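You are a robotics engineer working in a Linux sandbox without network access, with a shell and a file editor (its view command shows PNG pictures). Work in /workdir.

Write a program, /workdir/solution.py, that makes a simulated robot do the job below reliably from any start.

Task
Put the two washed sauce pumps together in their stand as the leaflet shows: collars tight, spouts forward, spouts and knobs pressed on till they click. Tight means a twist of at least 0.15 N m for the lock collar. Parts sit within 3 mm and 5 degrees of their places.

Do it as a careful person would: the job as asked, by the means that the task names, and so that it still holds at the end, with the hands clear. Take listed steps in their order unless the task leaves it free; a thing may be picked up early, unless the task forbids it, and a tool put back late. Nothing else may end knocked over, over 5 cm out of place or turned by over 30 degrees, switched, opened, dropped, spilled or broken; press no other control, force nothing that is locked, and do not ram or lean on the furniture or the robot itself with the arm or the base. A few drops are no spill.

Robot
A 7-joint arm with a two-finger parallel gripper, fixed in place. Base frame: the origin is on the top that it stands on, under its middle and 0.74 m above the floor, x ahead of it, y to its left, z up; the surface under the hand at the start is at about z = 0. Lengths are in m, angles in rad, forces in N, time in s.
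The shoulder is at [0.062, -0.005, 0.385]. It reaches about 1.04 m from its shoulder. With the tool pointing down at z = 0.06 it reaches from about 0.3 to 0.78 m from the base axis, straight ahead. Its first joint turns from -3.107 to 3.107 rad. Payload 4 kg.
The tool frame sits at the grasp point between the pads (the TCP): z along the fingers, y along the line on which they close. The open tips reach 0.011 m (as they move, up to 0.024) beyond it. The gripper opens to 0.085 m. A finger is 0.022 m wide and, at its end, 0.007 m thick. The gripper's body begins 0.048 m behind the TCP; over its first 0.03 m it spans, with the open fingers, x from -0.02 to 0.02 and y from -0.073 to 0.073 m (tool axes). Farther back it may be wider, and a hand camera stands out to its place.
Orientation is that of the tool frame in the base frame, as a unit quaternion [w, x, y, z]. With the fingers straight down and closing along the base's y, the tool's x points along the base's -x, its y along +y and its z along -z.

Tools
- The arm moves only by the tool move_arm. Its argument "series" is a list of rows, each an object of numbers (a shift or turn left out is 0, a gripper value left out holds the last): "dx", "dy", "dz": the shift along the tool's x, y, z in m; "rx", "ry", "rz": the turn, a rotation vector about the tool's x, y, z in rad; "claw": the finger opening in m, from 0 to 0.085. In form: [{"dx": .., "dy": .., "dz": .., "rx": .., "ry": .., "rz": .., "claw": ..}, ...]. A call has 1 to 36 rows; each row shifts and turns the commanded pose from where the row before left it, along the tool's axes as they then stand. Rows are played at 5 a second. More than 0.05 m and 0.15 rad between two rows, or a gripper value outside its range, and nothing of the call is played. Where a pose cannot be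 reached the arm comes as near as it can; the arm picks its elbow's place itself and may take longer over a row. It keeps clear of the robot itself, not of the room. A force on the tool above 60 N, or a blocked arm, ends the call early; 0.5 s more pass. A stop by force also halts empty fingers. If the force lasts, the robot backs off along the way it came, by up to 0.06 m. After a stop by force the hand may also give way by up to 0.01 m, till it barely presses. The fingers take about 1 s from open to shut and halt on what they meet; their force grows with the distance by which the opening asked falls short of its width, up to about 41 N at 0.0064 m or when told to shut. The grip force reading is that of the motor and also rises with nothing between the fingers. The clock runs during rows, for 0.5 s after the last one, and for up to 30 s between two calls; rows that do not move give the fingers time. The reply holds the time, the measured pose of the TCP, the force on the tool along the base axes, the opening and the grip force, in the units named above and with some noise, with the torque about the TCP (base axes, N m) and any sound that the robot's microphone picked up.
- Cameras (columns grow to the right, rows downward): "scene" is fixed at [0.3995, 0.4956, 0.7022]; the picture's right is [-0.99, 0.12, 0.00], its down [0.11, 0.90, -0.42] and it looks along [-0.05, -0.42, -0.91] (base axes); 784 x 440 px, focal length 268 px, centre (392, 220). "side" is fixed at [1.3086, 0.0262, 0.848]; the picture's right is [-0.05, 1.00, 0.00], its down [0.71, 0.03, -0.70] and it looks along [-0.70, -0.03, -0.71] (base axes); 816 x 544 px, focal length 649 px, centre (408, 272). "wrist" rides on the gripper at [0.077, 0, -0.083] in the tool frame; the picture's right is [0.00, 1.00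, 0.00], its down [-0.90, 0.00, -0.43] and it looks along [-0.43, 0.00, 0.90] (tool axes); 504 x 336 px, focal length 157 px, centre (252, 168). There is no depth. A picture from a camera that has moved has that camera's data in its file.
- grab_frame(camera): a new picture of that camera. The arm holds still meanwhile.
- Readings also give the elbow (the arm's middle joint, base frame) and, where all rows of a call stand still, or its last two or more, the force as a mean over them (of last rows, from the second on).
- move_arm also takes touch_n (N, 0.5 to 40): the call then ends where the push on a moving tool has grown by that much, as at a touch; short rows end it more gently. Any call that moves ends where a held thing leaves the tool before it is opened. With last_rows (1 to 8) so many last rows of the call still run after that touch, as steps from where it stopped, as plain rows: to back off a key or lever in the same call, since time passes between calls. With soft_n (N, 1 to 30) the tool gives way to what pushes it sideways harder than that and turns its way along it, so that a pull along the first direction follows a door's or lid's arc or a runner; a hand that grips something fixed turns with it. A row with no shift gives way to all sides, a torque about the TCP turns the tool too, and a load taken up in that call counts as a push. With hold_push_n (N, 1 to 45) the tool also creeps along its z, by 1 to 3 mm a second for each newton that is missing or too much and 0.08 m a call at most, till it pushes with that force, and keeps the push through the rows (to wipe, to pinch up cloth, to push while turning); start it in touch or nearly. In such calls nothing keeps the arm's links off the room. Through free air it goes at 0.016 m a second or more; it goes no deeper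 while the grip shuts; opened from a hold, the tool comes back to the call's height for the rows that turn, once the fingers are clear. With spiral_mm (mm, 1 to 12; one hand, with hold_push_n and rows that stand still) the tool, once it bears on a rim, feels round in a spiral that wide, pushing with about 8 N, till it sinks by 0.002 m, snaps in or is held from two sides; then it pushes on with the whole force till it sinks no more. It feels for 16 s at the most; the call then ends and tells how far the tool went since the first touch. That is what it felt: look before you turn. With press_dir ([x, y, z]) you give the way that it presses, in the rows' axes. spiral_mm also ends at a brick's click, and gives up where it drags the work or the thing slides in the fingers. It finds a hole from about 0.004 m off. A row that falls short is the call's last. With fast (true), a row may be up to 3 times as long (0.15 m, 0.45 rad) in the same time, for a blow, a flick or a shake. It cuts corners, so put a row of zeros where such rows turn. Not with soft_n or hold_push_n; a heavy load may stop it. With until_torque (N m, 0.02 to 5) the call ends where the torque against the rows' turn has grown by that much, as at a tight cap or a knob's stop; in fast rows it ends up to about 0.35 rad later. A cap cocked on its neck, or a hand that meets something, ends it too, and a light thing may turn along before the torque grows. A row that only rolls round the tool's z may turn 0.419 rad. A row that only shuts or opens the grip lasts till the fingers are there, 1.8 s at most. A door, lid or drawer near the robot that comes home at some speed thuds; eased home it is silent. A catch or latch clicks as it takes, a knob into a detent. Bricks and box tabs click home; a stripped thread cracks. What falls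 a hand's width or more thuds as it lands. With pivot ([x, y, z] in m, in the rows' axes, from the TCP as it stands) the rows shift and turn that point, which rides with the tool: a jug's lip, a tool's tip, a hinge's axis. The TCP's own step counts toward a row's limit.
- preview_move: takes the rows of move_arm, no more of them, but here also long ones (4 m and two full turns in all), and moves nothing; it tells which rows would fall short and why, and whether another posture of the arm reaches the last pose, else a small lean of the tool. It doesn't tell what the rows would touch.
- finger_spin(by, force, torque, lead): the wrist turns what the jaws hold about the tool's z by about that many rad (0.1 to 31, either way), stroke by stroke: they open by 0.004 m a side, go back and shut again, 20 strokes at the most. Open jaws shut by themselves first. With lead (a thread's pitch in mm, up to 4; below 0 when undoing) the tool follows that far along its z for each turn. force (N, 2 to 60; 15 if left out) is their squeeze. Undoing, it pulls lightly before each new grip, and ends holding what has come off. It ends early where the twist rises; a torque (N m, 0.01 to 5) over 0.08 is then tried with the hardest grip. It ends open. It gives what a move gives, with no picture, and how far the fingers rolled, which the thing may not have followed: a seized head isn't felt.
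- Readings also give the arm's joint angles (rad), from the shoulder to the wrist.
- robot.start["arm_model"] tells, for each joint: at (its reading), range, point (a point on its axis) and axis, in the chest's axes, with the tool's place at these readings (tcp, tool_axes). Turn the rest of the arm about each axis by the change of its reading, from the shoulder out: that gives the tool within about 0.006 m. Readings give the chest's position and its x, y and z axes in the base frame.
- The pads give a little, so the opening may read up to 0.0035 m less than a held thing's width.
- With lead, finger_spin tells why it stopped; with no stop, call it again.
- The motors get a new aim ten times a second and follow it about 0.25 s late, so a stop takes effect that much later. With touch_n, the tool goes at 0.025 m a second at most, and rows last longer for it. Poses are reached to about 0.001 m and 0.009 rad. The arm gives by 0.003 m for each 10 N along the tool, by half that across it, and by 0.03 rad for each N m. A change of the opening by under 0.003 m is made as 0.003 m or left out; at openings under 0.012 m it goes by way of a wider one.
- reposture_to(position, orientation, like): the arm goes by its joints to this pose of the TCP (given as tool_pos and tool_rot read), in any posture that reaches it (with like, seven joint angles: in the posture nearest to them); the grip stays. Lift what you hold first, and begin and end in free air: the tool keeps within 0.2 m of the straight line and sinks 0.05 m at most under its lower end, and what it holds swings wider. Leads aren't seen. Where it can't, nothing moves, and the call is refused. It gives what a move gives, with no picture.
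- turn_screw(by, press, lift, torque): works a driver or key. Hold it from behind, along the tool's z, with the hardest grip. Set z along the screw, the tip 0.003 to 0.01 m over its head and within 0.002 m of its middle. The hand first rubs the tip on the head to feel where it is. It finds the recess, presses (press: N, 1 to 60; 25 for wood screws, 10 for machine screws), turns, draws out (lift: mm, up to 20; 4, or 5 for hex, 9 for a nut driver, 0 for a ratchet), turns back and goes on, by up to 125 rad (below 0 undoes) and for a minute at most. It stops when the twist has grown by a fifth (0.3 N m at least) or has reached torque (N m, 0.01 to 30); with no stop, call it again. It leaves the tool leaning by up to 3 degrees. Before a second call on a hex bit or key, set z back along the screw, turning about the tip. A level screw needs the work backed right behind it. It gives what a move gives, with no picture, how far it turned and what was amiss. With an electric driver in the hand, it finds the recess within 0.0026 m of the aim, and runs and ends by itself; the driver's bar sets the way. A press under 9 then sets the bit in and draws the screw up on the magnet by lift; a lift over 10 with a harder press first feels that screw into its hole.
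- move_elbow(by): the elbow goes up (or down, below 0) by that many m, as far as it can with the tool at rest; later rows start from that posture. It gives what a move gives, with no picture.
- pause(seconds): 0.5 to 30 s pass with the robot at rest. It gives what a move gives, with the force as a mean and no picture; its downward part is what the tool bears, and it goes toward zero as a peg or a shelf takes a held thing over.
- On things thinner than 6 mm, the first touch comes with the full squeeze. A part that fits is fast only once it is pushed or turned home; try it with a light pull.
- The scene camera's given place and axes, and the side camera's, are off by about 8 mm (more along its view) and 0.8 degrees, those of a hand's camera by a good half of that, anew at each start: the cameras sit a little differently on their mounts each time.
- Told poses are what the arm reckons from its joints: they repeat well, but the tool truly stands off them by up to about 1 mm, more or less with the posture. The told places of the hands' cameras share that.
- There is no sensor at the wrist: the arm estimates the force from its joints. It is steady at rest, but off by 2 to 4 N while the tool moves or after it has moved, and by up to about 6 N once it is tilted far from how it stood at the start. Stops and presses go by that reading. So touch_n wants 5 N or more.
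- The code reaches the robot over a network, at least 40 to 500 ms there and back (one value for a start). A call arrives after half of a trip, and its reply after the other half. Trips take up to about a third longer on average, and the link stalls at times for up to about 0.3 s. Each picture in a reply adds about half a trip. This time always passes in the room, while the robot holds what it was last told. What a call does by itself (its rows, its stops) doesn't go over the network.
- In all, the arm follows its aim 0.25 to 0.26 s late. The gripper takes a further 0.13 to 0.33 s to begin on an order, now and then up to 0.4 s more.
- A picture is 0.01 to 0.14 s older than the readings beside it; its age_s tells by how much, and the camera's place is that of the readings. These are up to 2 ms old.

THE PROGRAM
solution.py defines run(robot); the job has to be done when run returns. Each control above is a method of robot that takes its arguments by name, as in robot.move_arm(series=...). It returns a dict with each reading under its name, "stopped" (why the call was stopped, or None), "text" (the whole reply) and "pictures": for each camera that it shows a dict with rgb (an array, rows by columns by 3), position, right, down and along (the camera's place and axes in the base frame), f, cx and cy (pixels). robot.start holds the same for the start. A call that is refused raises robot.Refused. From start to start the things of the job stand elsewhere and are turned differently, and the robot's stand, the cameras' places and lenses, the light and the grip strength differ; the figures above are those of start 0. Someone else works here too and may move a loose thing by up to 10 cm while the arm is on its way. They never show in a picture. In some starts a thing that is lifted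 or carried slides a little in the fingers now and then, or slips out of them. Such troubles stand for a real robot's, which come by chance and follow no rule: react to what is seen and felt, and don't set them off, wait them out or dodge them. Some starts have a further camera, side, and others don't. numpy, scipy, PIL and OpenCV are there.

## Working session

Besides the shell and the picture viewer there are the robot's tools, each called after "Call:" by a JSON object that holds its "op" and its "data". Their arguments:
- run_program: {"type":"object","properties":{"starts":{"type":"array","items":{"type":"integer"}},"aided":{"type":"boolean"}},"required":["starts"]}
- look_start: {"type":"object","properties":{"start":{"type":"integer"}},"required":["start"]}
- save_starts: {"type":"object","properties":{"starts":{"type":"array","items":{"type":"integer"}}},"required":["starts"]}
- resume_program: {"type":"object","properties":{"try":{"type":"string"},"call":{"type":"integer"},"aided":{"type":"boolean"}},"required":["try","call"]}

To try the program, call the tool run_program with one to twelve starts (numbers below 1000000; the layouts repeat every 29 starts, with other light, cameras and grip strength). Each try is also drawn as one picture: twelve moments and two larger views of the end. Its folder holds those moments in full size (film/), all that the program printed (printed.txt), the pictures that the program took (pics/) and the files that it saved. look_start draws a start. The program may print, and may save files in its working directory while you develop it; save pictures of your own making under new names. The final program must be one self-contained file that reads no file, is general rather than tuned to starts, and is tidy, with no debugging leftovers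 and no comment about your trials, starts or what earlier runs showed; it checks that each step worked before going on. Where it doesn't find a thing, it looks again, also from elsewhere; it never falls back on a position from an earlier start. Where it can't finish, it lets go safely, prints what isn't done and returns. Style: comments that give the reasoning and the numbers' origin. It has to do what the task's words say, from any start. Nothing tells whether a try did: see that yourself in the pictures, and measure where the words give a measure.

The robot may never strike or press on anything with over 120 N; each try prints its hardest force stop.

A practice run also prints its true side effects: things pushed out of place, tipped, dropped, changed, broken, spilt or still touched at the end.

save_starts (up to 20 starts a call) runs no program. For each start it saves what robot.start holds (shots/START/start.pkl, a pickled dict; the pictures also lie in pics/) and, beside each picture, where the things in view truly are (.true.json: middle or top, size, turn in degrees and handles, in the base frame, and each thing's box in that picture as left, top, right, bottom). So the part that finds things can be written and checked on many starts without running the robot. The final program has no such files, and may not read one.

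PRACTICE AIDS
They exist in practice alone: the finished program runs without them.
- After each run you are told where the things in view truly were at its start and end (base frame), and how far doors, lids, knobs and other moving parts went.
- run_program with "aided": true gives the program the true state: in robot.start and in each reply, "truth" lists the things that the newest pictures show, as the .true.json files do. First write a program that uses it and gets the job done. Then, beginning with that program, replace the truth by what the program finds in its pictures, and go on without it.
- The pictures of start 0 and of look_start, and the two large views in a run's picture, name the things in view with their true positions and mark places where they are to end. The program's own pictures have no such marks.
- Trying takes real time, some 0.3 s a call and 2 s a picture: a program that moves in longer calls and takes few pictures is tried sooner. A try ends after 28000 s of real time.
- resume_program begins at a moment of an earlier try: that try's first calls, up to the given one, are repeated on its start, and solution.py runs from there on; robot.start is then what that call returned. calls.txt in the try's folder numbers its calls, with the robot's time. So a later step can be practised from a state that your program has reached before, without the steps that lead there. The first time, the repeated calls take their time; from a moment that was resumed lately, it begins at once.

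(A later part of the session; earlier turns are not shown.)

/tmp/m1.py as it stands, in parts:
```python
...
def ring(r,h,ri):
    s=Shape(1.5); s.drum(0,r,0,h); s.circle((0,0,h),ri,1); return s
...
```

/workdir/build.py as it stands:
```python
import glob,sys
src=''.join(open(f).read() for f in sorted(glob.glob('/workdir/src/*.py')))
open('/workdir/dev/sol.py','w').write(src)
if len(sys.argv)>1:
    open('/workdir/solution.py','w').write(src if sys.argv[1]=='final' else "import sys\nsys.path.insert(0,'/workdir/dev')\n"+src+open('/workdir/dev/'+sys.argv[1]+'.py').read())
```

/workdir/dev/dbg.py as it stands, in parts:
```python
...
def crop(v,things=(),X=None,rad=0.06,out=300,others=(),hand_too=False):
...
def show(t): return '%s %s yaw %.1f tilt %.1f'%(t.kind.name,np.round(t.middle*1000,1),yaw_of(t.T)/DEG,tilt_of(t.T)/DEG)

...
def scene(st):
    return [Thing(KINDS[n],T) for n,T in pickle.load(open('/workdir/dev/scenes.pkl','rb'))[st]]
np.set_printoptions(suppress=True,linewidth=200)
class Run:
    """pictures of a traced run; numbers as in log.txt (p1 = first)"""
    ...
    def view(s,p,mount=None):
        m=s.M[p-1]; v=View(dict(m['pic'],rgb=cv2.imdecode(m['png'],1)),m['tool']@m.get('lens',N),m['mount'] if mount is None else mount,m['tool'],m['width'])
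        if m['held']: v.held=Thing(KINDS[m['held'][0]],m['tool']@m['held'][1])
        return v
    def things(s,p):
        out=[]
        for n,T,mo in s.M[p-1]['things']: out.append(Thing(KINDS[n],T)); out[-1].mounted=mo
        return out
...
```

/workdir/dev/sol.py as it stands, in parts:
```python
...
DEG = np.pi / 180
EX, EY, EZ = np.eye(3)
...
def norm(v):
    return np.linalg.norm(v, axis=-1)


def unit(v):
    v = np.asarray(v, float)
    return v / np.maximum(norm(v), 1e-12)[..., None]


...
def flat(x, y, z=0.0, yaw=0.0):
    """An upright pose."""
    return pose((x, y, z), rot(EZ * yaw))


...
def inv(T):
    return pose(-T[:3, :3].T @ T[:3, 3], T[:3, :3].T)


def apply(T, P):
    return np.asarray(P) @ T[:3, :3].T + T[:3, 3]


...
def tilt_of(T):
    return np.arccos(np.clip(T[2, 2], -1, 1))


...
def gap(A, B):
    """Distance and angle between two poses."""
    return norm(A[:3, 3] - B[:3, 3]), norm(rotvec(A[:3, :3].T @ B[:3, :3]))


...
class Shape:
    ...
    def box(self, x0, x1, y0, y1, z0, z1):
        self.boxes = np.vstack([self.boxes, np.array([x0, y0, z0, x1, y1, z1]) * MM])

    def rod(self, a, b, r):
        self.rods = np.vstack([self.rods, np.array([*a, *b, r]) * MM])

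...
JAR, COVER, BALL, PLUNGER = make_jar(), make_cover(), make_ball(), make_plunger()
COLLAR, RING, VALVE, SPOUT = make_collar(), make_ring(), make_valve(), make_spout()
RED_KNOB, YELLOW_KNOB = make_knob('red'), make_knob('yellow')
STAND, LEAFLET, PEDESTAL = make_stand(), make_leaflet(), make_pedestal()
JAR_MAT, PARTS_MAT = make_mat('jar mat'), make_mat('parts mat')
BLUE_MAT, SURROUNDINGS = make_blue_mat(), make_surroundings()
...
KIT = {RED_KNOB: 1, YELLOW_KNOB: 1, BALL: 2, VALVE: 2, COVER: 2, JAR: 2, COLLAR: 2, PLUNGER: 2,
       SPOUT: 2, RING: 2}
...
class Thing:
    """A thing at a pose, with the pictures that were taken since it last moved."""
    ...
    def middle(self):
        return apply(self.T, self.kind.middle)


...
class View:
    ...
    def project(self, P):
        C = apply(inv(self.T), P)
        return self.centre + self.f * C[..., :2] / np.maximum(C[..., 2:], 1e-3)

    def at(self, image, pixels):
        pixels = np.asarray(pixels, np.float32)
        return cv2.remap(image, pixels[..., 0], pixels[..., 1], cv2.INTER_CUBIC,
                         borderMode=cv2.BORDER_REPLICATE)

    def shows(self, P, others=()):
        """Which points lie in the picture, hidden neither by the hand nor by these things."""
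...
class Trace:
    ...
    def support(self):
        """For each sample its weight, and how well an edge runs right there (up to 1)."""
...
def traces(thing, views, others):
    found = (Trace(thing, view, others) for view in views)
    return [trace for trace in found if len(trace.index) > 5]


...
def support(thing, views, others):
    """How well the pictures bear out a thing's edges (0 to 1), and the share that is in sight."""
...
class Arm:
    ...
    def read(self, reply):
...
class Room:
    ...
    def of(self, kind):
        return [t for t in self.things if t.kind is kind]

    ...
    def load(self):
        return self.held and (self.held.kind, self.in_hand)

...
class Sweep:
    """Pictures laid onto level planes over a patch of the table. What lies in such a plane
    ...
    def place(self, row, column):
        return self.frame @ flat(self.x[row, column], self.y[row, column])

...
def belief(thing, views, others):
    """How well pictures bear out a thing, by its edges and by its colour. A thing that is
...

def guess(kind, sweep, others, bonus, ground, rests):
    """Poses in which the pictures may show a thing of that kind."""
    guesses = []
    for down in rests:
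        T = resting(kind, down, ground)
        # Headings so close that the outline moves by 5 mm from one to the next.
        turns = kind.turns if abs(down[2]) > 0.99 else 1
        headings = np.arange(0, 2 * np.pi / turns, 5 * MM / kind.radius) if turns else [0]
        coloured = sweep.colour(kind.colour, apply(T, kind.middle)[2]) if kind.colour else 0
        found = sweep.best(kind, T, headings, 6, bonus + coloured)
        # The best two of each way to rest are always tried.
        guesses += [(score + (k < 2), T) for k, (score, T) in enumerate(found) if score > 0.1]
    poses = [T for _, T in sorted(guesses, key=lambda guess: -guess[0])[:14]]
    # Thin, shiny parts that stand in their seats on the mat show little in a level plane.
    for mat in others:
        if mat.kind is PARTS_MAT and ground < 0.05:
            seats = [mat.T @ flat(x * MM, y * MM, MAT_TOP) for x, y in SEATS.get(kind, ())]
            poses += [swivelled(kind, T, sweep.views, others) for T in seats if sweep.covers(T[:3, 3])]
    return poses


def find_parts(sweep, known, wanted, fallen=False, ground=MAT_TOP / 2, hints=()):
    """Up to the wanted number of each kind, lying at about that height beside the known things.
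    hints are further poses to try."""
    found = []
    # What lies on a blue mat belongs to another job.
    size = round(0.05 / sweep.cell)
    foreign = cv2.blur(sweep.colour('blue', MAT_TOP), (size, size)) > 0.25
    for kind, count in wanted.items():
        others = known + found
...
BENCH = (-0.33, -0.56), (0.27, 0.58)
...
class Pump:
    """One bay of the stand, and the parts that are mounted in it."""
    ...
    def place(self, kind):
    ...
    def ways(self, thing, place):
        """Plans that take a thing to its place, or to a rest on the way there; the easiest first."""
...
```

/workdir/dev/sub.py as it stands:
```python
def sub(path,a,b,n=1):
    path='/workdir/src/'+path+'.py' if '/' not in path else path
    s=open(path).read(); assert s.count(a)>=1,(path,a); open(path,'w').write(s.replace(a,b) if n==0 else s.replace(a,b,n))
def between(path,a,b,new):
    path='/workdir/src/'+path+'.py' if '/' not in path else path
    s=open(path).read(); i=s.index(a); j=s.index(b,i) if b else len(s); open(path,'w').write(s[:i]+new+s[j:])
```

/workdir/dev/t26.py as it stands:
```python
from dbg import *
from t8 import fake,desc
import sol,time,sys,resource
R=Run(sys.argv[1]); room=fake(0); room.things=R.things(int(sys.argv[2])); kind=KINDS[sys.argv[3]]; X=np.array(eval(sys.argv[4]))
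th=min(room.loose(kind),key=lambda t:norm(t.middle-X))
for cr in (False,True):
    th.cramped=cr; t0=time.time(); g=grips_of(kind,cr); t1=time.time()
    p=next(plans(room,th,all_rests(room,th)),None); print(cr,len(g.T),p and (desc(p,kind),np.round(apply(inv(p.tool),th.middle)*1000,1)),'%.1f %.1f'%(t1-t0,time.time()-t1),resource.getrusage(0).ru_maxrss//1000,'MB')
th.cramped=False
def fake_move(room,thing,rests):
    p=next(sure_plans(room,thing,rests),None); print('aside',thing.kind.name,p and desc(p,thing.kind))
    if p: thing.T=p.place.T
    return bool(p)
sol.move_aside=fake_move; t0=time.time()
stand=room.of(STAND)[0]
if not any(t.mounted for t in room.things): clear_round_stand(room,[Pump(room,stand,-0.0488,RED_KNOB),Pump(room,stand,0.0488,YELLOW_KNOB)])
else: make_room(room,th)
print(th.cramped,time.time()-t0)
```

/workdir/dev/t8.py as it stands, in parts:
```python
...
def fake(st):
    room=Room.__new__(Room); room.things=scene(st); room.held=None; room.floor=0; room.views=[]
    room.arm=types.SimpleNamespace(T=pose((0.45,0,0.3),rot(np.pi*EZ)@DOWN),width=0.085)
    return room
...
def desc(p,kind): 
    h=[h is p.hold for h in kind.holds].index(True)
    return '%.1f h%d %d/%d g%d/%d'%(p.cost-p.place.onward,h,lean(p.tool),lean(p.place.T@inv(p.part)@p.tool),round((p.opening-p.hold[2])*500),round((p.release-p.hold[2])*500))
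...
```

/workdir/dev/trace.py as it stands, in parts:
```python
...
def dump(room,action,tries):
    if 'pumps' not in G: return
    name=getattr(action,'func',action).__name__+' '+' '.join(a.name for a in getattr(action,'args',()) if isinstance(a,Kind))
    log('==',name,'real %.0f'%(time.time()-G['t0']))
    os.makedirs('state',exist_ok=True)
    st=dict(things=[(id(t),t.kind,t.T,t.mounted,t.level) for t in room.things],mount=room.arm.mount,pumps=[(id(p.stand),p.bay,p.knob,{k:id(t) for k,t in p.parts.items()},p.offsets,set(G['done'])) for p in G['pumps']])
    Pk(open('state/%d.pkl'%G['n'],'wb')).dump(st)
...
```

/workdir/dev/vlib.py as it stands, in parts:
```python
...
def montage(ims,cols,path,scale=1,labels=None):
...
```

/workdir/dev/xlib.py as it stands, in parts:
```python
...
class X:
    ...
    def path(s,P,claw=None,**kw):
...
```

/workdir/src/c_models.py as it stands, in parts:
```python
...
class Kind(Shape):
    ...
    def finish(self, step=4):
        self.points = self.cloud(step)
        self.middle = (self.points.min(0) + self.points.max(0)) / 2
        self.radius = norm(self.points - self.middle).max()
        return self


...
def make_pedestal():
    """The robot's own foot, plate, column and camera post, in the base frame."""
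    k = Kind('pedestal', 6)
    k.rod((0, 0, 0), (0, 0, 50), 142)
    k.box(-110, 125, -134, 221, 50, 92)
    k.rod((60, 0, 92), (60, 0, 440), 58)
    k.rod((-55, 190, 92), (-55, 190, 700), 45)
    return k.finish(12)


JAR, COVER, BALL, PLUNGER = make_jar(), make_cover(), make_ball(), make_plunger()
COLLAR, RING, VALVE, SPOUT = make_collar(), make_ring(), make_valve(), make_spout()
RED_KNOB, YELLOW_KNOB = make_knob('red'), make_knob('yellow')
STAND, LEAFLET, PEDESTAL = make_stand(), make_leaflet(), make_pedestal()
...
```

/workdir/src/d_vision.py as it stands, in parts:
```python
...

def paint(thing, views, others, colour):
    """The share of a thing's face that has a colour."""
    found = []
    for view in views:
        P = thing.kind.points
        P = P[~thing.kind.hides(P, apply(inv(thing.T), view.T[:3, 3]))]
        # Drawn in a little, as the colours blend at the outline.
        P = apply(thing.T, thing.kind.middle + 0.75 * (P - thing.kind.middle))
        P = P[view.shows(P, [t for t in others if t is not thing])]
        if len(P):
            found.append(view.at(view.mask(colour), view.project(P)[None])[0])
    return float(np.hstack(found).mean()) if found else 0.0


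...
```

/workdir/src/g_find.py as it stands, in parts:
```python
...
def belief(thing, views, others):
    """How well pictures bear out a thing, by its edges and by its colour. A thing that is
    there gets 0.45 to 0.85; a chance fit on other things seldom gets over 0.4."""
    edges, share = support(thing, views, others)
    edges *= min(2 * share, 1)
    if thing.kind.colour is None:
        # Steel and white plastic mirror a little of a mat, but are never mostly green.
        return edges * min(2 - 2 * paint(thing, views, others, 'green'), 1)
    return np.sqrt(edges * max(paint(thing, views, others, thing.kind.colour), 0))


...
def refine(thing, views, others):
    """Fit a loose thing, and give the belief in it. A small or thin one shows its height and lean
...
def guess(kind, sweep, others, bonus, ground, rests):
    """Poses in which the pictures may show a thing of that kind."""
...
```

View /tmp/a.png

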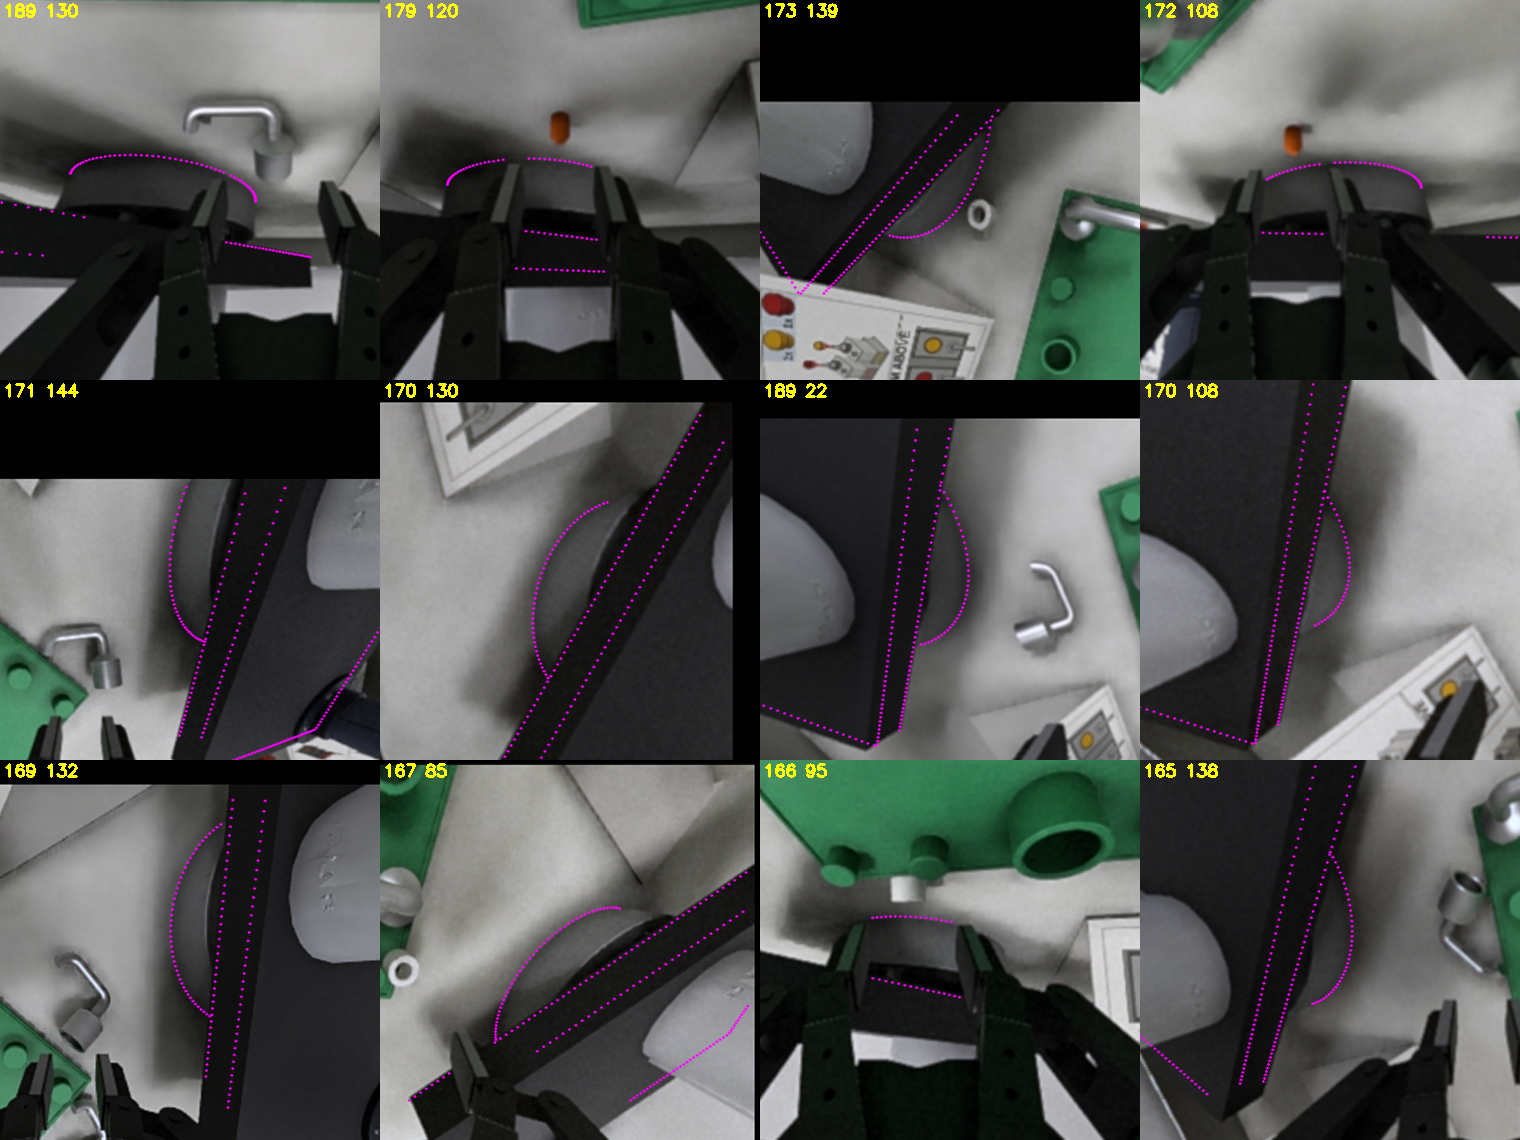

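```bash
cd /workdir && cat > /tmp/e.py <<'E'
import sys; sys.path.insert(0,'/workdir/dev')
from sub import *
sub('src/c_models.py','''    k.rod((0, 0, 0), (0, 0, 50), 142)
    k.box(-110, 125, -134, 221, 50, 92)
    k.rod((60, 0, 92), (60, 0, 440), 58)
    k.rod((-55, 190, 92), (-55, 190, 700), 45)
    return k.finish(12)''','''    k.rod((0, 0, 0), (0, 0, 68), 112)
    k.box(-110, 122, -134, 221, 68, 102)
    k.rod((60, 0, 102), (60, 0, 440), 58)
    k.rod((-55, 190, 102), (-55, 190, 700), 45)
    return k.finish(9)''')
E
python3 /tmp/e.py; python3 build.py; cd dev; cat > /tmp/a.py <<'E'
from dbg import *
from t8 import fake,desc
import time
R=Run('035_start173')
ims=[]
t=[t for t in R.things(102) if t.kind is RING and t.middle[2]>0.1][0]
for p in (96,97,100,101): ims.append(crop(R.view(p),[t],t.middle,0.05,300,R.things(102)))
t=[t for t in R.things(16) if t.kind is RING and t.middle[1]<0][0]
for p in (6,7,8,21): ims.append(crop(R.view(p,R.M[20]['mount']),[t],t.middle,0.05,300))
montage(ims,4,'/tmp/a.png')
T=[t for t in R.things(16) if t.kind is not RING]; stand=[t for t in T if t.kind is STAND][0]
for ps in (range(1,11),range(111,121),range(121,131)):
    V=[R.view(p,R.M[20]['mount']) for p in ps]
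    T=[t for t in R.things(max(16,ps[0])) if t.kind is not RING or t.mounted]
    F=find_parts(Sweep(V,stand.T,*BENCH,0.003),T,{RING:3}); print([(show(t),'%.2f'%belief(t,V,T)) for t in F])
room=fake(0); room.things=R.things(111); ring=Thing(RING,flat(0.134,0.039)); room.things.append(ring)
pump=Pump(room,stand,0.0488,RED_KNOB); pump.parts={k:min(room.of(k),key=lambda j:norm(j.middle-(0.47,-0.01,0.1))) for k in (COVER,PLUNGER)}
t0=time.time()
for p in itertools.islice(pump.ways(ring,pump.place(RING)),3): print(desc(p,RING),p.place.host.kind.name,tilt_of(p.place.T)/DEG,time.time()-t0)
print('done',time.time()-t0)
E
./py /tmp/a.py; ./py t26.py 035_start173 111 ring 0.134,0.039,0 2>&1 | tail -3
```

```text
[('ring [556.4  89.4   8. ] yaw 68.2 tilt 0.0', '0.64'), ('ring [134.6  39.4   8. ] yaw 69.1 tilt 0.0', '0.59'), ('ring [433.3 -59.8  11.8] yaw -134.9 tilt 90.0', '0.44')]
[('ring [134.6  38.7   8. ] yaw 86.4 tilt 0.0', '0.60')]
[('ring [134.1  38.9   8. ] yaw 115.1 tilt 0.0', '0.61')]
5.8 h0 30/30 g11/6 cover 0.07245397487118867 0.7323782444000244
6.2 h0 30/30 g11/6 cover 0.07245397487118867 1.065983772277832
6.2 h0 30/30 g11/6 cover 0.07245397487118867 1.36155366897583
done 1.3616344928741455
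  File "/workdir/dev/t26.py", line 5, in <module>
    th=min(room.loose(kind),key=lambda t:norm(t.middle-X))
ValueError: min() iterable argument is empty
```

View /tmp/a.png

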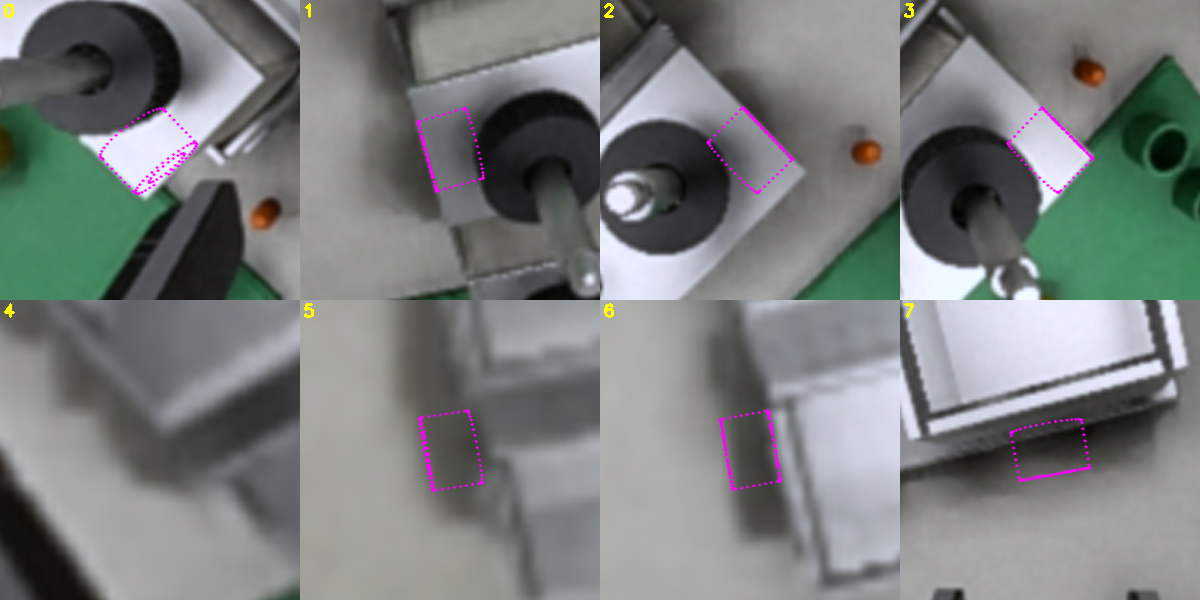

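```bash
cd /workdir/dev && cat > /tmp/a.py <<'E'
from dbg import *
import os,collections
seen=collections.defaultdict(set)
for f in glob.glob('/workdir/shots/*/pics/*.true.json')+glob.glob('/workdir/shots/*/*.true.json'):
    d=json.load(open(f)); d=d if isinstance(d,list) else d.get('things',d)
    for t in d:
        if isinstance(t,dict) and t.get('tilt',0)>20: seen[t['name']].add((int(f.split('/')[3])%29,t['tilt']))
for k,v in seen.items(): print(k,sorted(v))
for d in sorted(glob.glob('/workdir/runs/0[23]*_start*')):
    if not os.path.exists(d+'/meta.pkl'): continue
    M=pickle.load(open(d+'/meta.pkl','rb')); s={}
    for p,m in enumerate(M,1):
        for t in m['truth'] or []:
            if t['name']=='portion ring' and t['tilt']>45 and t['centre'][2]<0.03: s.setdefault(tuple(t['centre']),[]).append(p)
    for c,ps in s.items(): print(os.path.basename(d),c,ps[0],ps[-1])
E
./py /tmp/a.py; grep -h "hunted\|no longer\|was moved\|missed" ../runs/03[145]_*/log.txt | grep -v RECOVER | cut -c1-170 | head -40
```

```text
pump cover [(3, 79), (8, 81), (12, 81), (14, 78), (15, 76), (16, 81), (21, 78), (24, 79), (28, 73)]
portion ring [(6, 34), (9, 28), (9, 31), (10, 90), (17, 90), (21, 28)]
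valve ball [(23, 128)]
sauce spout [(1, 108), (2, 109), (5, 108), (7, 108), (8, 108), (9, 108), (11, 106), (12, 108), (13, 106), (14, 108), (16, 108), (17, 108), (20, 109), (21, 108), (23, 108), (24, 108), (26, 108), (28, 105)]
outlet valve [(4, 90), (6, 90), (12, 90), (16, 90), (17, 90), (18, 90), (21, 90), (26, 90)]
029_start155 (0.332, -0.015, 0.012) 1 84
031_start162 (0.548, 0.255, 0.012) 1 94
 894 1270 p152  hunted ['spout [247.3 82.4 18.5] y62 t110.6', 'spout [457.5 -42.6 13.1] y-20 t107.7 err[-0.5 1.4 0.1]']
 679 1090 p115  hunted ['valve [334.7 351.2 11.0] y115 t0.0 err[0.7 -1.8 0.0]', 'valve [698.8 84.6 11.0] y98 t0.0 err[-0.2 0.6 0.0]']
 173  245 p38  hunted ['jar [846.3 -270.1 61.7] y-180 t0.7 err[0.3 -0.1 -0.3]']
 267  358 p57  hunted ['cover [596.8 -427.4 25.7] y122 t81.2 err[0.8 -0.4 0.7]', 'cover [676.0 -227.2 62.7] y38 t0.7 err[0.0 -0.2 -0.3]']
 825 1207 p137  hunted ['spout [212.2 205.6 39.0] y45 t0.4', 'spout [214.3 114.0 14.2] y2 t108.7 err[2.3 2.0 0.2]']
 356  466 p66 !! take the fingers missed the part
 178  221 p42  hunted ['jar [843.4 -119.6 62.0] y57 t1.0 err[-1.6 -1.6 0.0]', 'jar [666.8 245.3 51.9] y24 t178.9 err[0.8 -0.7 -2.1]']
 744  813 p75 !! inspect the cover is no longer where it was
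 306  392 p58  hunted ['plunger [322.0 158.4 74.8] y128 t0.4 err[1.0 -1.6 -2.2]', 'plunger [361.6 118.7 75.6] y-76 t1.2 err[-0.4 0.7 -1.4]']
 377  481 p71  hunted ['plunger [321.3 159.7 75.9] y-71 t5.0 err[0.3 -0.3 -1.1]']
 853 1453 p130  hunted ['valve [584.5 232.7 11.0] y85 t0.0 err[0.5 -2.3 0.0]', 'valve [417.8 209.1 19.0] y49 t0.0 err[-0.2 -0.9 0.0]']
1080 1826 p165  hunted ['spout [314.0 232.8 21.1] y46 t107.7']
 105  159 p22 !! inspect the ring is no longer where it was
 580  922 p99  hunted ['ring [556.2 89.1 8.0] y129 t0.0 err[-0.8 -0.9 0.0]', 'ring [436.0 -30.7 131.5] y41 t90.0']
 592  942 p102 !! take the ring was moved
 633  995 p110 !! inspect the ring is no longer where it was
 532  791 p90 !! take the fingers missed the part
```

```bash
cd /workdir/dev && cat > t28.py <<'E'
# collects true and false finds of the survey
from dbg import *
import sol,os,sys
NAMES={'sauce jar':JAR,'pump cover':COVER,'valve ball':BALL,'pump plunger':PLUNGER,'lock collar':COLLAR,'portion ring':RING,'outlet valve':VALVE,'sauce spout':SPOUT,'ketchup knob':RED_KNOB,'mustard knob':YELLOW_KNOB}
FIX=(STAND,LEAFLET,PEDESTAL,JAR_MAT,PARTS_MAT,BLUE_MAT,SURROUNDINGS)
def load(name):
    R=Run(name); p0=[p for p in range(1,40) if len(R.M[p-1]['things'])>10][0]
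    T=[t for t in R.things(p0) if t.kind in FIX]
    return R,T,[R.view(p,R.M[p0-1]['mount']) for p in range(1,p0)]
if __name__=='__main__':
    sol.BELIEVED=0.33; out=[]
    for name in sys.argv[2:]:
        R,T,V=load(name); stand=[t for t in T if t.kind is STAND][0]
        F=find_parts(Sweep(V,stand.T,*BENCH,0.003),T,{k:n+(k in (RING,SPOUT,PLUNGER)) for k,n in KIT.items()})
        out.append((name,[(t.kind.name,t.T) for t in F]))
        print(name,' '.join('%s%s:%.2f'%(t.kind.name[:3],'_'*int(tilt_of(t.T)>1),belief(t,V,T+F)) for t in F if t.kind.colour is None),flush=True)
    pickle.dump(out,open(sys.argv[1],'wb'))
E
(./py t28.py /tmp/f1.pkl 029_start155 031_start162 035_start173 035_start171 035_start179 035_start182 034_start165 > /tmp/o1 &) ; ./py t28.py /tmp/f2.pkl 031_start161 031_start163 031_start164 034_start166 034_start167 034_start168 034_start169 > /tmp/o2; sleep 8; cat /tmp/o1 /tmp/o2
```

```text
029_start155 cov:0.60 cov:0.51 jar:0.66 jar:0.64 plu:0.53 plu:0.53 spo_:0.52 spo:0.45 rin:0.62 rin_:0.49 rin_:0.38
031_start162 cov:0.56 cov:0.45 jar:0.65 jar:0.58 plu:0.52 plu:0.50 spo_:0.48 spo_:0.44 rin:0.61 rin_:0.45 rin_:0.37
035_start173 cov_:0.56 cov:0.53 jar:0.67 jar:0.63 plu:0.53 plu:0.52 spo_:0.46 spo:0.46 rin:0.63 rin:0.58 rin_:0.40
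035_start171 cov:0.54 cov:0.53 jar:0.62 jar:0.61 plu:0.51 plu:0.50 spo_:0.56 spo_:0.45 rin:0.58 rin:0.56 rin_:0.42
035_start179 cov:0.61 cov:0.52 jar:0.66 jar:0.62 plu:0.52 plu:0.48 spo_:0.51 spo_:0.50 rin:0.64 rin:0.60 rin_:0.45
035_start182 cov:0.57 cov_:0.49 jar:0.62 jar:0.62 plu:0.53 plu:0.48 spo_:0.46 spo_:0.48 rin:0.56 rin:0.57 rin_:0.47
034_start165 cov:0.57 cov:0.55 jar:0.66 jar:0.65 plu:0.49 plu:0.49 spo:0.42 rin:0.65 rin:0.62 rin_:0.41
031_start161 cov:0.59 cov_:0.51 jar:0.65 jar:0.63 plu:0.51 plu:0.49 spo_:0.46 rin:0.63 rin:0.59 rin_:0.43
031_start163 cov:0.63 cov:0.53 jar:0.63 jar:0.62 plu:0.54 plu:0.52 spo_:0.55 spo:0.53 rin:0.65 rin:0.64 rin_:0.49
031_start164 cov:0.53 cov:0.47 jar:0.58 jar:0.55 plu:0.45 plu:0.43 spo_:0.46 spo:0.41 rin:0.51 rin:0.52
034_start166 cov:0.60 cov_:0.52 jar:0.67 jar:0.63 plu:0.55 plu:0.53 spo_:0.49 spo_:0.45 rin:0.61 rin:0.52 rin_:0.37
034_start167 cov:0.61 cov:0.53 jar:0.67 jar:0.55 plu:0.52 plu:0.52 spo_:0.55 spo:0.51 rin:0.65 rin:0.60 rin_:0.41
034_start168 cov:0.53 cov:0.51 jar:0.65 jar:0.64 plu:0.56 plu:0.49 spo_:0.56 spo_:0.53 rin:0.56 rin:0.54 rin_:0.47
034_start169 cov:0.62 cov_:0.53 jar:0.68 jar:0.65 plu:0.53 plu:0.50 spo_:0.52 spo_:0.51 rin:0.61 rin:0.62 rin_:0.37
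```

```bash
cd /workdir/dev && cat > /tmp/a.py <<'E'
from t28 import *
def stands_out(t,V,T):
    # crest line, and points past the four sides
    rows=[]
    crest=t.middle+EZ*0.0115; a=t.T[:3,2]; b=t.T[:3,1]
    P=np.array([crest,crest+a*0.013,crest-a*0.013,t.middle+b*0.0135,t.middle-b*0.0135])
    for v in V:
        e=unit(v.T[:3,3]-t.middle)
        if e[2]>0.75 and v.shows(P,T).all(): 
            g=v.at(v.image,v.project(P)[None])[0].mean(1); rows.append(np.r_[g[0]/g[1:],g[0]/np.percentile(v.image.mean(2),85)])
    return len(rows),np.median(rows,0).round(2) if rows else None
def parts(t,V,T):
    W=[];G=[];F=[]
    for tr in traces(t,V,T):
        w,g=tr.support(); P=apply(inv(t.T),tr.points); W+=[w];G+=[g]
        F+=[np.where(tr.index>=len(RING.fixed),2+(P[:,1]>0),P[:,2]>0.008)]
    W,G,F=map(np.hstack,(W,G,F)); return [round(float(W[F==k]@G[F==k]/(W[F==k].sum()+1e-9)),2) for k in range(4)]
ims=[]
for name,F in pickle.load(open('/tmp/f1.pkl','rb'))+pickle.load(open('/tmp/f2.pkl','rb')):
    R,T,V=load(name); F=[Thing(KINDS[n],P) for n,P in F]
    for t in F:
        if t.kind is RING and tilt_of(t.T)>1:
            O=T+[o for o in F if o is not t]
            true=any(x['name']=='portion ring' and norm(t.middle-x['centre'])<0.008 for m in R.M[:20] for x in m['truth'])
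            print(name,true,'%.2f'%belief(t,V,O),stands_out(t,V,O),parts(t,V,O))
            v=max([v for v in V if v.shows(t.middle[None]+EZ*0.012,O)[0]],key=lambda v:unit(v.T[:3,3]-t.middle)[2]); ims.append(crop(v,[],t.middle,0.04,200))
for name,p,z in (('035_start173',102,0.1),('029_start155',0,0),('031_start162',0,0)):
    R=Run(name)
    if not p: p=max(q for q in range(1,len(R.M)) if any(x['name']=='portion ring' and x['tilt']>45 and x['centre'][2]<0.02 for x in R.M[q-1]['truth']))
    t=[t for t in R.things(p) if t.kind is RING and tilt_of(t.T)>1][0]; O=[o for o in R.things(p) if o.kind is not RING]; V=[R.view(p-2),R.view(p-1)]
    print('near',name,'%.2f'%belief(t,V,O),stands_out(t,V,O),parts(t,V,O)); ims+=[crop(v,[],t.middle,0.04,200) for v in V]
montage(ims,7,'/tmp/a.png')
E
./py /tmp/a.py
```

```text
029_start155 True 0.49 (3, array([1.48, 1.78, 1.55, 1.4 , 1.3 ], dtype=float32)) [0.51, 0.51, 0.52, 0.44]
029_start155 False 0.38 (0, None) [0.47, 0.51, 0.01, 0.05]
031_start162 True 0.45 (5, array([1.87, 1.38, 1.56, 1.4 , 1.5 ], dtype=float32)) [0.45, 0.49, 0.39, 0.43]
031_start162 False 0.37 (0, None) [0.47, 0.5, 0.04, 0.04]
035_start173 False 0.40 (0, None) [0.57, 0.56, 0.03, 0.03]
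035_start171 False 0.42 (0, None) [0.53, 0.53, 0.06, 0.09]
035_start179 False 0.45 (0, None) [0.68, 0.54, 0.04, 0.0]
035_start182 False 0.47 (0, None) [0.6, 0.67, 0.4, 0.02]
034_start165 False 0.41 (2, array([0.46, 0.67, 0.93, 0.95, 0.39], dtype=float32)) [0.29, 0.61, 0.01, 0.19]
031_start161 False 0.43 (0, None) [0.55, 0.53, 0.03, 0.1]
031_start163 False 0.49 (0, None) [0.56, 0.64, 0.03, 0.12]
034_start166 False 0.37 (0, None) [0.41, 0.56, 0.0, 0.01]
034_start167 False 0.41 (0, None) [0.6, 0.29, 0.05, 0.02]
034_start168 False 0.47 (0, None) [0.59, 0.65, 0.0, 0.0]
034_start169 False 0.37 (0, None) [0.46, 0.48, 0.06, 0.03]
near 035_start173 0.54 (0, None) [0.39, 0.74, 0.47, 0.09]
near 029_start155 0.56 (2, array([4.61, 1.84, 1.01, 1.88, 1.03], dtype=float32)) [0.57, 0.61, 0.55, 0.56]
near 031_start162 0.59 (2, array([3.66, 1.75, 1.74, 2.18, 1.28], dtype=float32)) [0.51, 0.73, 0.6, 0.56]
```

View /tmp/a.png

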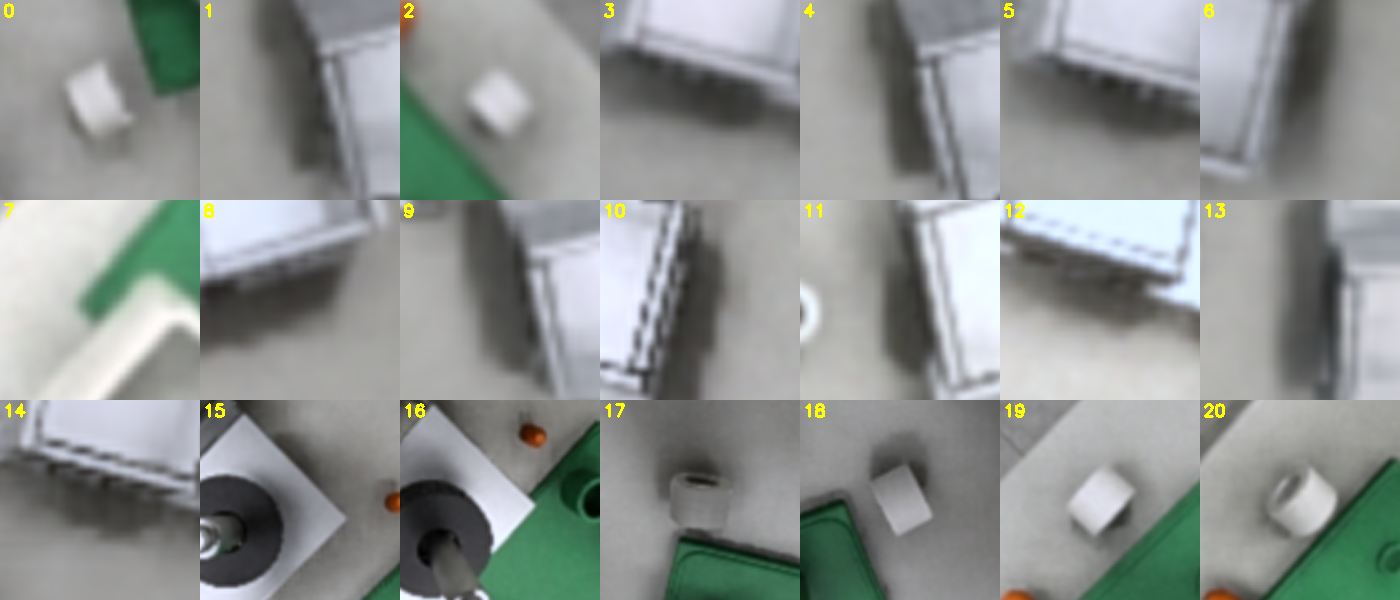

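```bash
cd /workdir && cat > /tmp/e.py <<'E'
import sys; sys.path.insert(0,'/workdir/dev')
from sub import *
sub('src/d_vision.py','''def paint(thing''','''def flank_support(thing, views, others):
    """The same for the less plain of its two flanks."""
    sums = np.zeros((2, 2))
    for trace in traces(thing, views, others):
        weight, good = trace.support()
        for side in (0, 1):
            on = (trace.index - len(thing.kind.fixed)) // len(thing.kind.rounds) == side
            sums[side] += weight[on] @ good[on], weight[on].sum()
    return (sums[:, 0] / (sums[:, 1] + 0.5)).min()


def paint(thing''')
sub('src/g_find.py','''    edges *= min(2 * share, 1)
''','''    edges *= min(2 * share, 1)
    if thing.kind is RING and tilt_of(thing.T) > 60 * DEG:
        # Any two lines, such as those of a shadow, may pass for the ends of a lying ring.
        edges = min(edges, 2 * flank_support(thing, views, others))
''')
E
python3 /tmp/e.py; python3 build.py; cd dev; cat > /tmp/a.py <<'E'
from t28 import *
ims=[]
for name in ('034_start165','031_start161','031_start164','035_start171'):
    R,T,V=load(name); stand=[t for t in T if t.kind is STAND][0]
    # spouts as last known before they were taken
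    S=[]
    for p in range(len(R.M),16,-1):
        for t in R.things(p):
            if t.kind is SPOUT and not t.mounted and t.middle[2]<0.05 and all(norm(t.middle-s.middle)>0.03 for s,q in S): S.append((t,p))
    for t,p in S:
        if support(t,V,T)[0]<0.2: continue
        b=belief(t,V,T); u=Thing(SPOUT,t.T); r=refine(u,V,T)
        c=apply(inv(stand.T),t.middle)[:2]; sw=Sweep(V,stand.T,*BENCH,0.003)
        G=guess(SPOUT,sw,T,0,0.004,SPOUT.rests); d=[round(float(gap(g,t.T)[0]*1000)) for g in G]
        print(name,p,show(t),c.round(2),'b %.2f refined %.2f'%(b,r),'views',len(traces(t,V,T)),'guess',int(np.argmin(d)),min(d))
        W=sorted([v for v in V if v.shows(t.middle[None],T)[0]],key=lambda v:norm(v.T[:3,3]-t.middle))[:3]
        ims+=[crop(v,[u],t.middle,0.06,250) for v in W]+[np.zeros((250,250,3),np.uint8)]*(3-len(W))
montage(ims,6,'/tmp/a.png')
E
./py /tmp/a.py
```

```text
034_start165 156 spout [211.1 207.1  37.3] yaw 44.8 tilt 0.2 [-0.09  0.34] b 0.38 refined 0.42 views 6 guess 13 3
034_start165 140 spout [213.2 113.4  13.1] yaw -3.9 tilt 107.7 [-0.16  0.27] b 0.35 refined 0.35 views 6 guess 12 46
031_start161 172 spout [247.2  82.7  18.5] yaw 62.1 tilt 110.6 [-0.15  0.27] b 0.45 refined 0.45 views 7 guess 7 22
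031_start161 155 spout [458.4 -42.5  13.1] yaw -20.3 tilt 107.7 [-0.09  0.03] b 0.44 refined 0.44 views 10 guess 0 146
031_start164 136 spout [185.8 211.6  13.1] yaw -73.0 tilt 107.7 [-0.11  0.41] b 0.45 refined 0.46 views 6 guess 7 7
031_start164 130 spout [284.5 133.1  39.6] yaw 44.5 tilt 0.4 [-0.09  0.28] b 0.39 refined 0.41 views 6 guess 12 1
035_start171 161 spout [222.  325.1  13.1] yaw 87.4 tilt 107.7 [-0.    0.46] b 0.56 refined 0.56 views 6 guess 0 5
035_start171 145 spout [207.2 109.4  13.1] yaw 5.1 tilt 107.7 [-0.16  0.32] b 0.46 refined 0.45 views 6 guess 13 51
```

View /tmp/a.png

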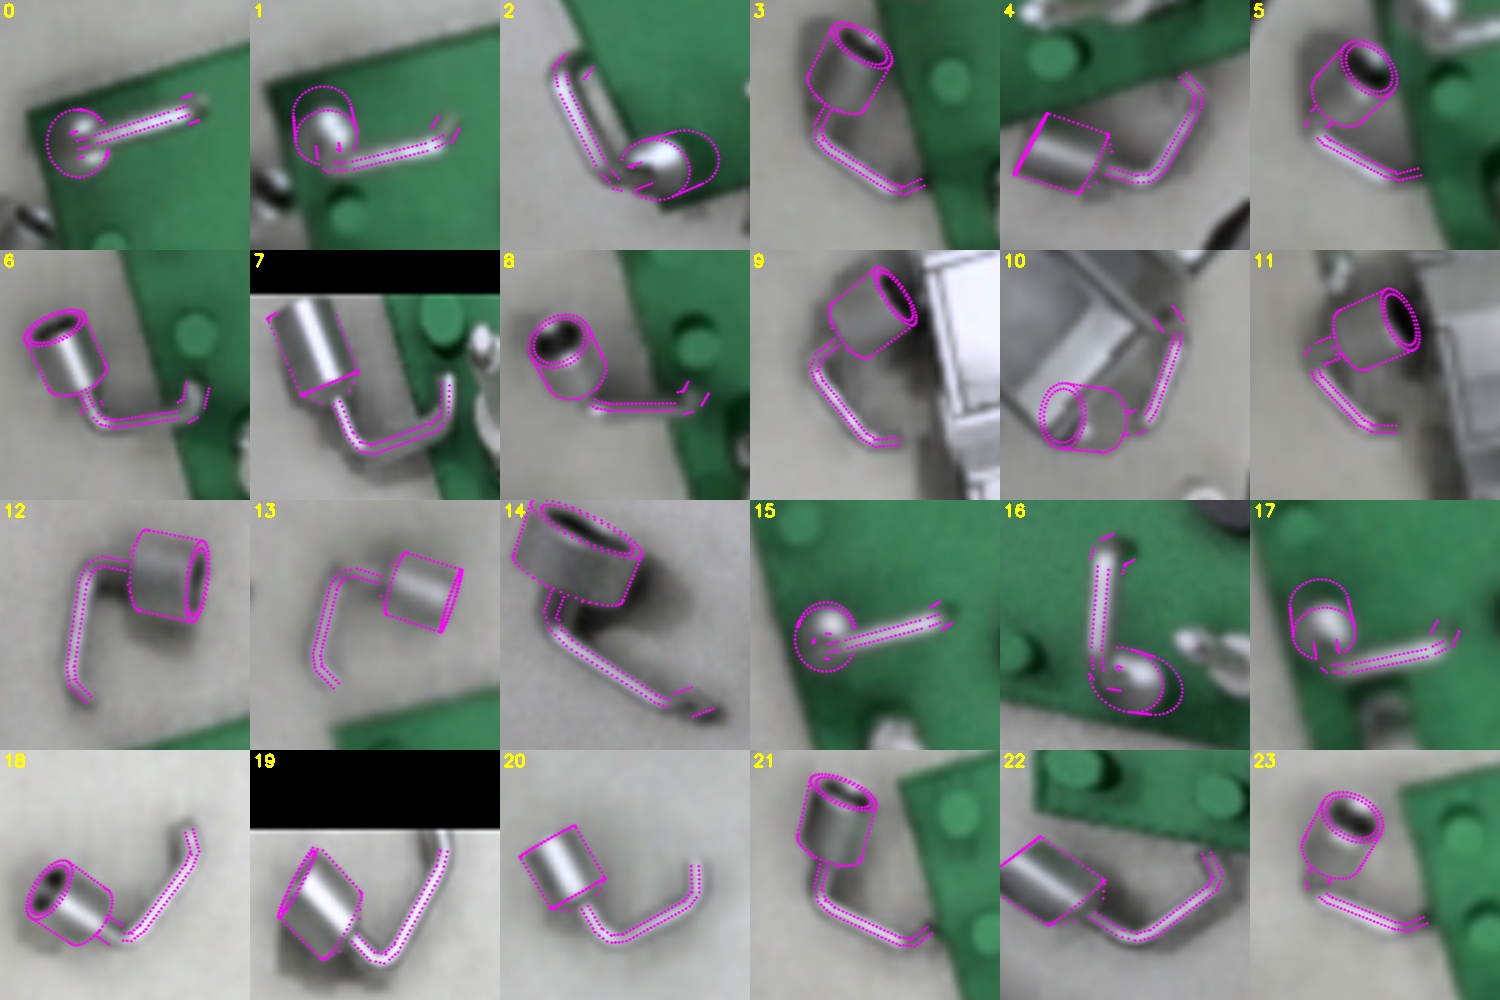

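```bash
cd /workdir/dev && cat > t29.py <<'E'
from t28 import *
import time
sol.BELIEVED=0.25
src=open('sol.py').read()
a=src.index('def guess('); b=src.index('def find_parts(')
exec(src[a:b].replace('headings, 6,','headings, 20 if kind is SPOUT else 6,').replace('[:14]]','[:40 if kind is SPOUT else 14]]').replace('    return poses\n','    LAST[kind]=poses\n    return poses\n'),sol.__dict__); sol.LAST={}
for name in sys.argv[1:]:
    R,T,V=load(name); stand=[t for t in T if t.kind is STAND][0]; t0=time.time()
    sw=Sweep(V,stand.T,*BENCH,0.003)
    F=find_parts(sw,T,{k:n+1 for k,n in KIT.items()}); o=[]; lo=[]
    for k,n in KIT.items():
        S=[t for t in F if t.kind is k]
        o+=['%s%s:%.2f'%(k.name,'_'*int(tilt_of(t.T)>1),belief(t,V,T+F)) for t in S[n:]]
        lo+=['%s %.2f'%(k.name[:3],belief(t,V,T+F)) for t in S[:n] if belief(t,V,T+F)<0.45]+['MISS '+k.name]*(n-len(S))
    rk=[min(i for i,g in enumerate(sol.LAST[SPOUT]+[t.T]) if gap(g,t.T)[0]<0.012 and gap(g,t.T)[1]<0.35) for t in F if t.kind is SPOUT and tilt_of(t.T)>1]
    print(name,'false',o,'low',lo,'rank',rk,'%.0fs'%(time.time()-t0),flush=True)
E
(./py t29.py 029_start155 031_start162 035_start173 035_start171 035_start179 035_start182 034_start165 035_start170 035_start172 > /tmp/o1 &) ; ./py t29.py 031_start161 031_start163 031_start164 034_start166 034_start167 034_start168 034_start169 035_start189 031_start186 > /tmp/o2; sleep 15; cat /tmp/o1 /tmp/o2
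```

```text
029_start155 false ['cover:0.28', 'collar:0.27', 'spout_:0.26'] low ['MISS jar', 'spo 0.45', 'spo 0.28'] rank [39, 42] 58s
031_start162 false ['cover:0.28', 'collar:0.32', 'plunger:0.26', 'spout_:0.27'] low ['cov 0.45', 'MISS jar', 'spo 0.32', 'MISS ring', 'MISS ring'] rank [0, 6, 14] 56s
035_start173 false ['cover:0.29', 'collar:0.25', 'plunger:0.25', 'spout_:0.27'] low ['jar 0.28', 'spo 0.26', 'MISS ring'] rank [0, 17, 36] 56s
035_start171 false ['cover:0.29', 'spout_:0.27'] low ['MISS jar', 'spo 0.45'] rank [0, 5, 39] 55s
035_start179 false ['cover:0.26', 'collar:0.29', 'plunger:0.30', 'spout_:0.34'] low ['MISS jar', 'MISS ring'] rank [0, 5, 37] 51s
035_start182 false ['cover:0.29', 'plunger:0.30'] low ['val 0.45', 'MISS jar', 'MISS ring'] rank [0, 4] 58s
034_start165 false ['cover:0.29', 'collar:0.26', 'spout_:0.25'] low ['MISS jar', 'spo 0.25', 'spo 0.24'] rank [5, 18, 39] 59s
035_start170 false ['ball:0.45', 'cover:0.24', 'plunger:0.26', 'spout_:0.26'] low ['jar 0.27', 'spo 0.45', 'MISS ring'] rank [0, 35] 60s
035_start172 false ['cover:0.26', 'jar:0.28', 'spout_:0.27'] low ['MISS plunger', 'MISS plunger', 'spo 0.45', 'MISS ring'] rank [9, 2] 57s
031_start161 false ['cover:0.27', 'spout_:0.24'] low ['MISS jar', 'spo 0.45'] rank [6, 16, 5] 57s
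031_start163 false ['cover:0.27', 'plunger:0.26', 'spout_:0.24'] low ['MISS ring'] rank [0, 30] 55s
031_start164 false ['cover:0.26', 'spout_:0.26'] low ['MISS jar', 'plu 0.43', 'spo 0.41'] rank [2, 7] 56s
034_start166 false ['cover:0.31', 'collar:0.43', 'plunger:0.31'] low ['MISS jar', 'MISS ring'] rank [4, 1] 53s
034_start167 false ['spout_:0.24'] low ['MISS ring'] rank [4, 36] 56s
034_start168 false ['cover:0.31', 'collar:0.30', 'spout_:0.27'] low ['MISS jar'] rank [0, 1, 9] 58s
034_start169 false ['cover:0.30', 'collar:0.31', 'spout_:0.29'] low ['spo 0.27'] rank [1, 23, 35] 58s
035_start189 false ['ball:0.46', 'plunger:0.27', 'spout_:0.26'] low ['MISS ring'] rank [0, 10] 58s
031_start186 false ['cover:0.27', 'spout_:0.27'] low ['spo 0.40', 'spo 0.24'] rank [30, 9] 55s
```

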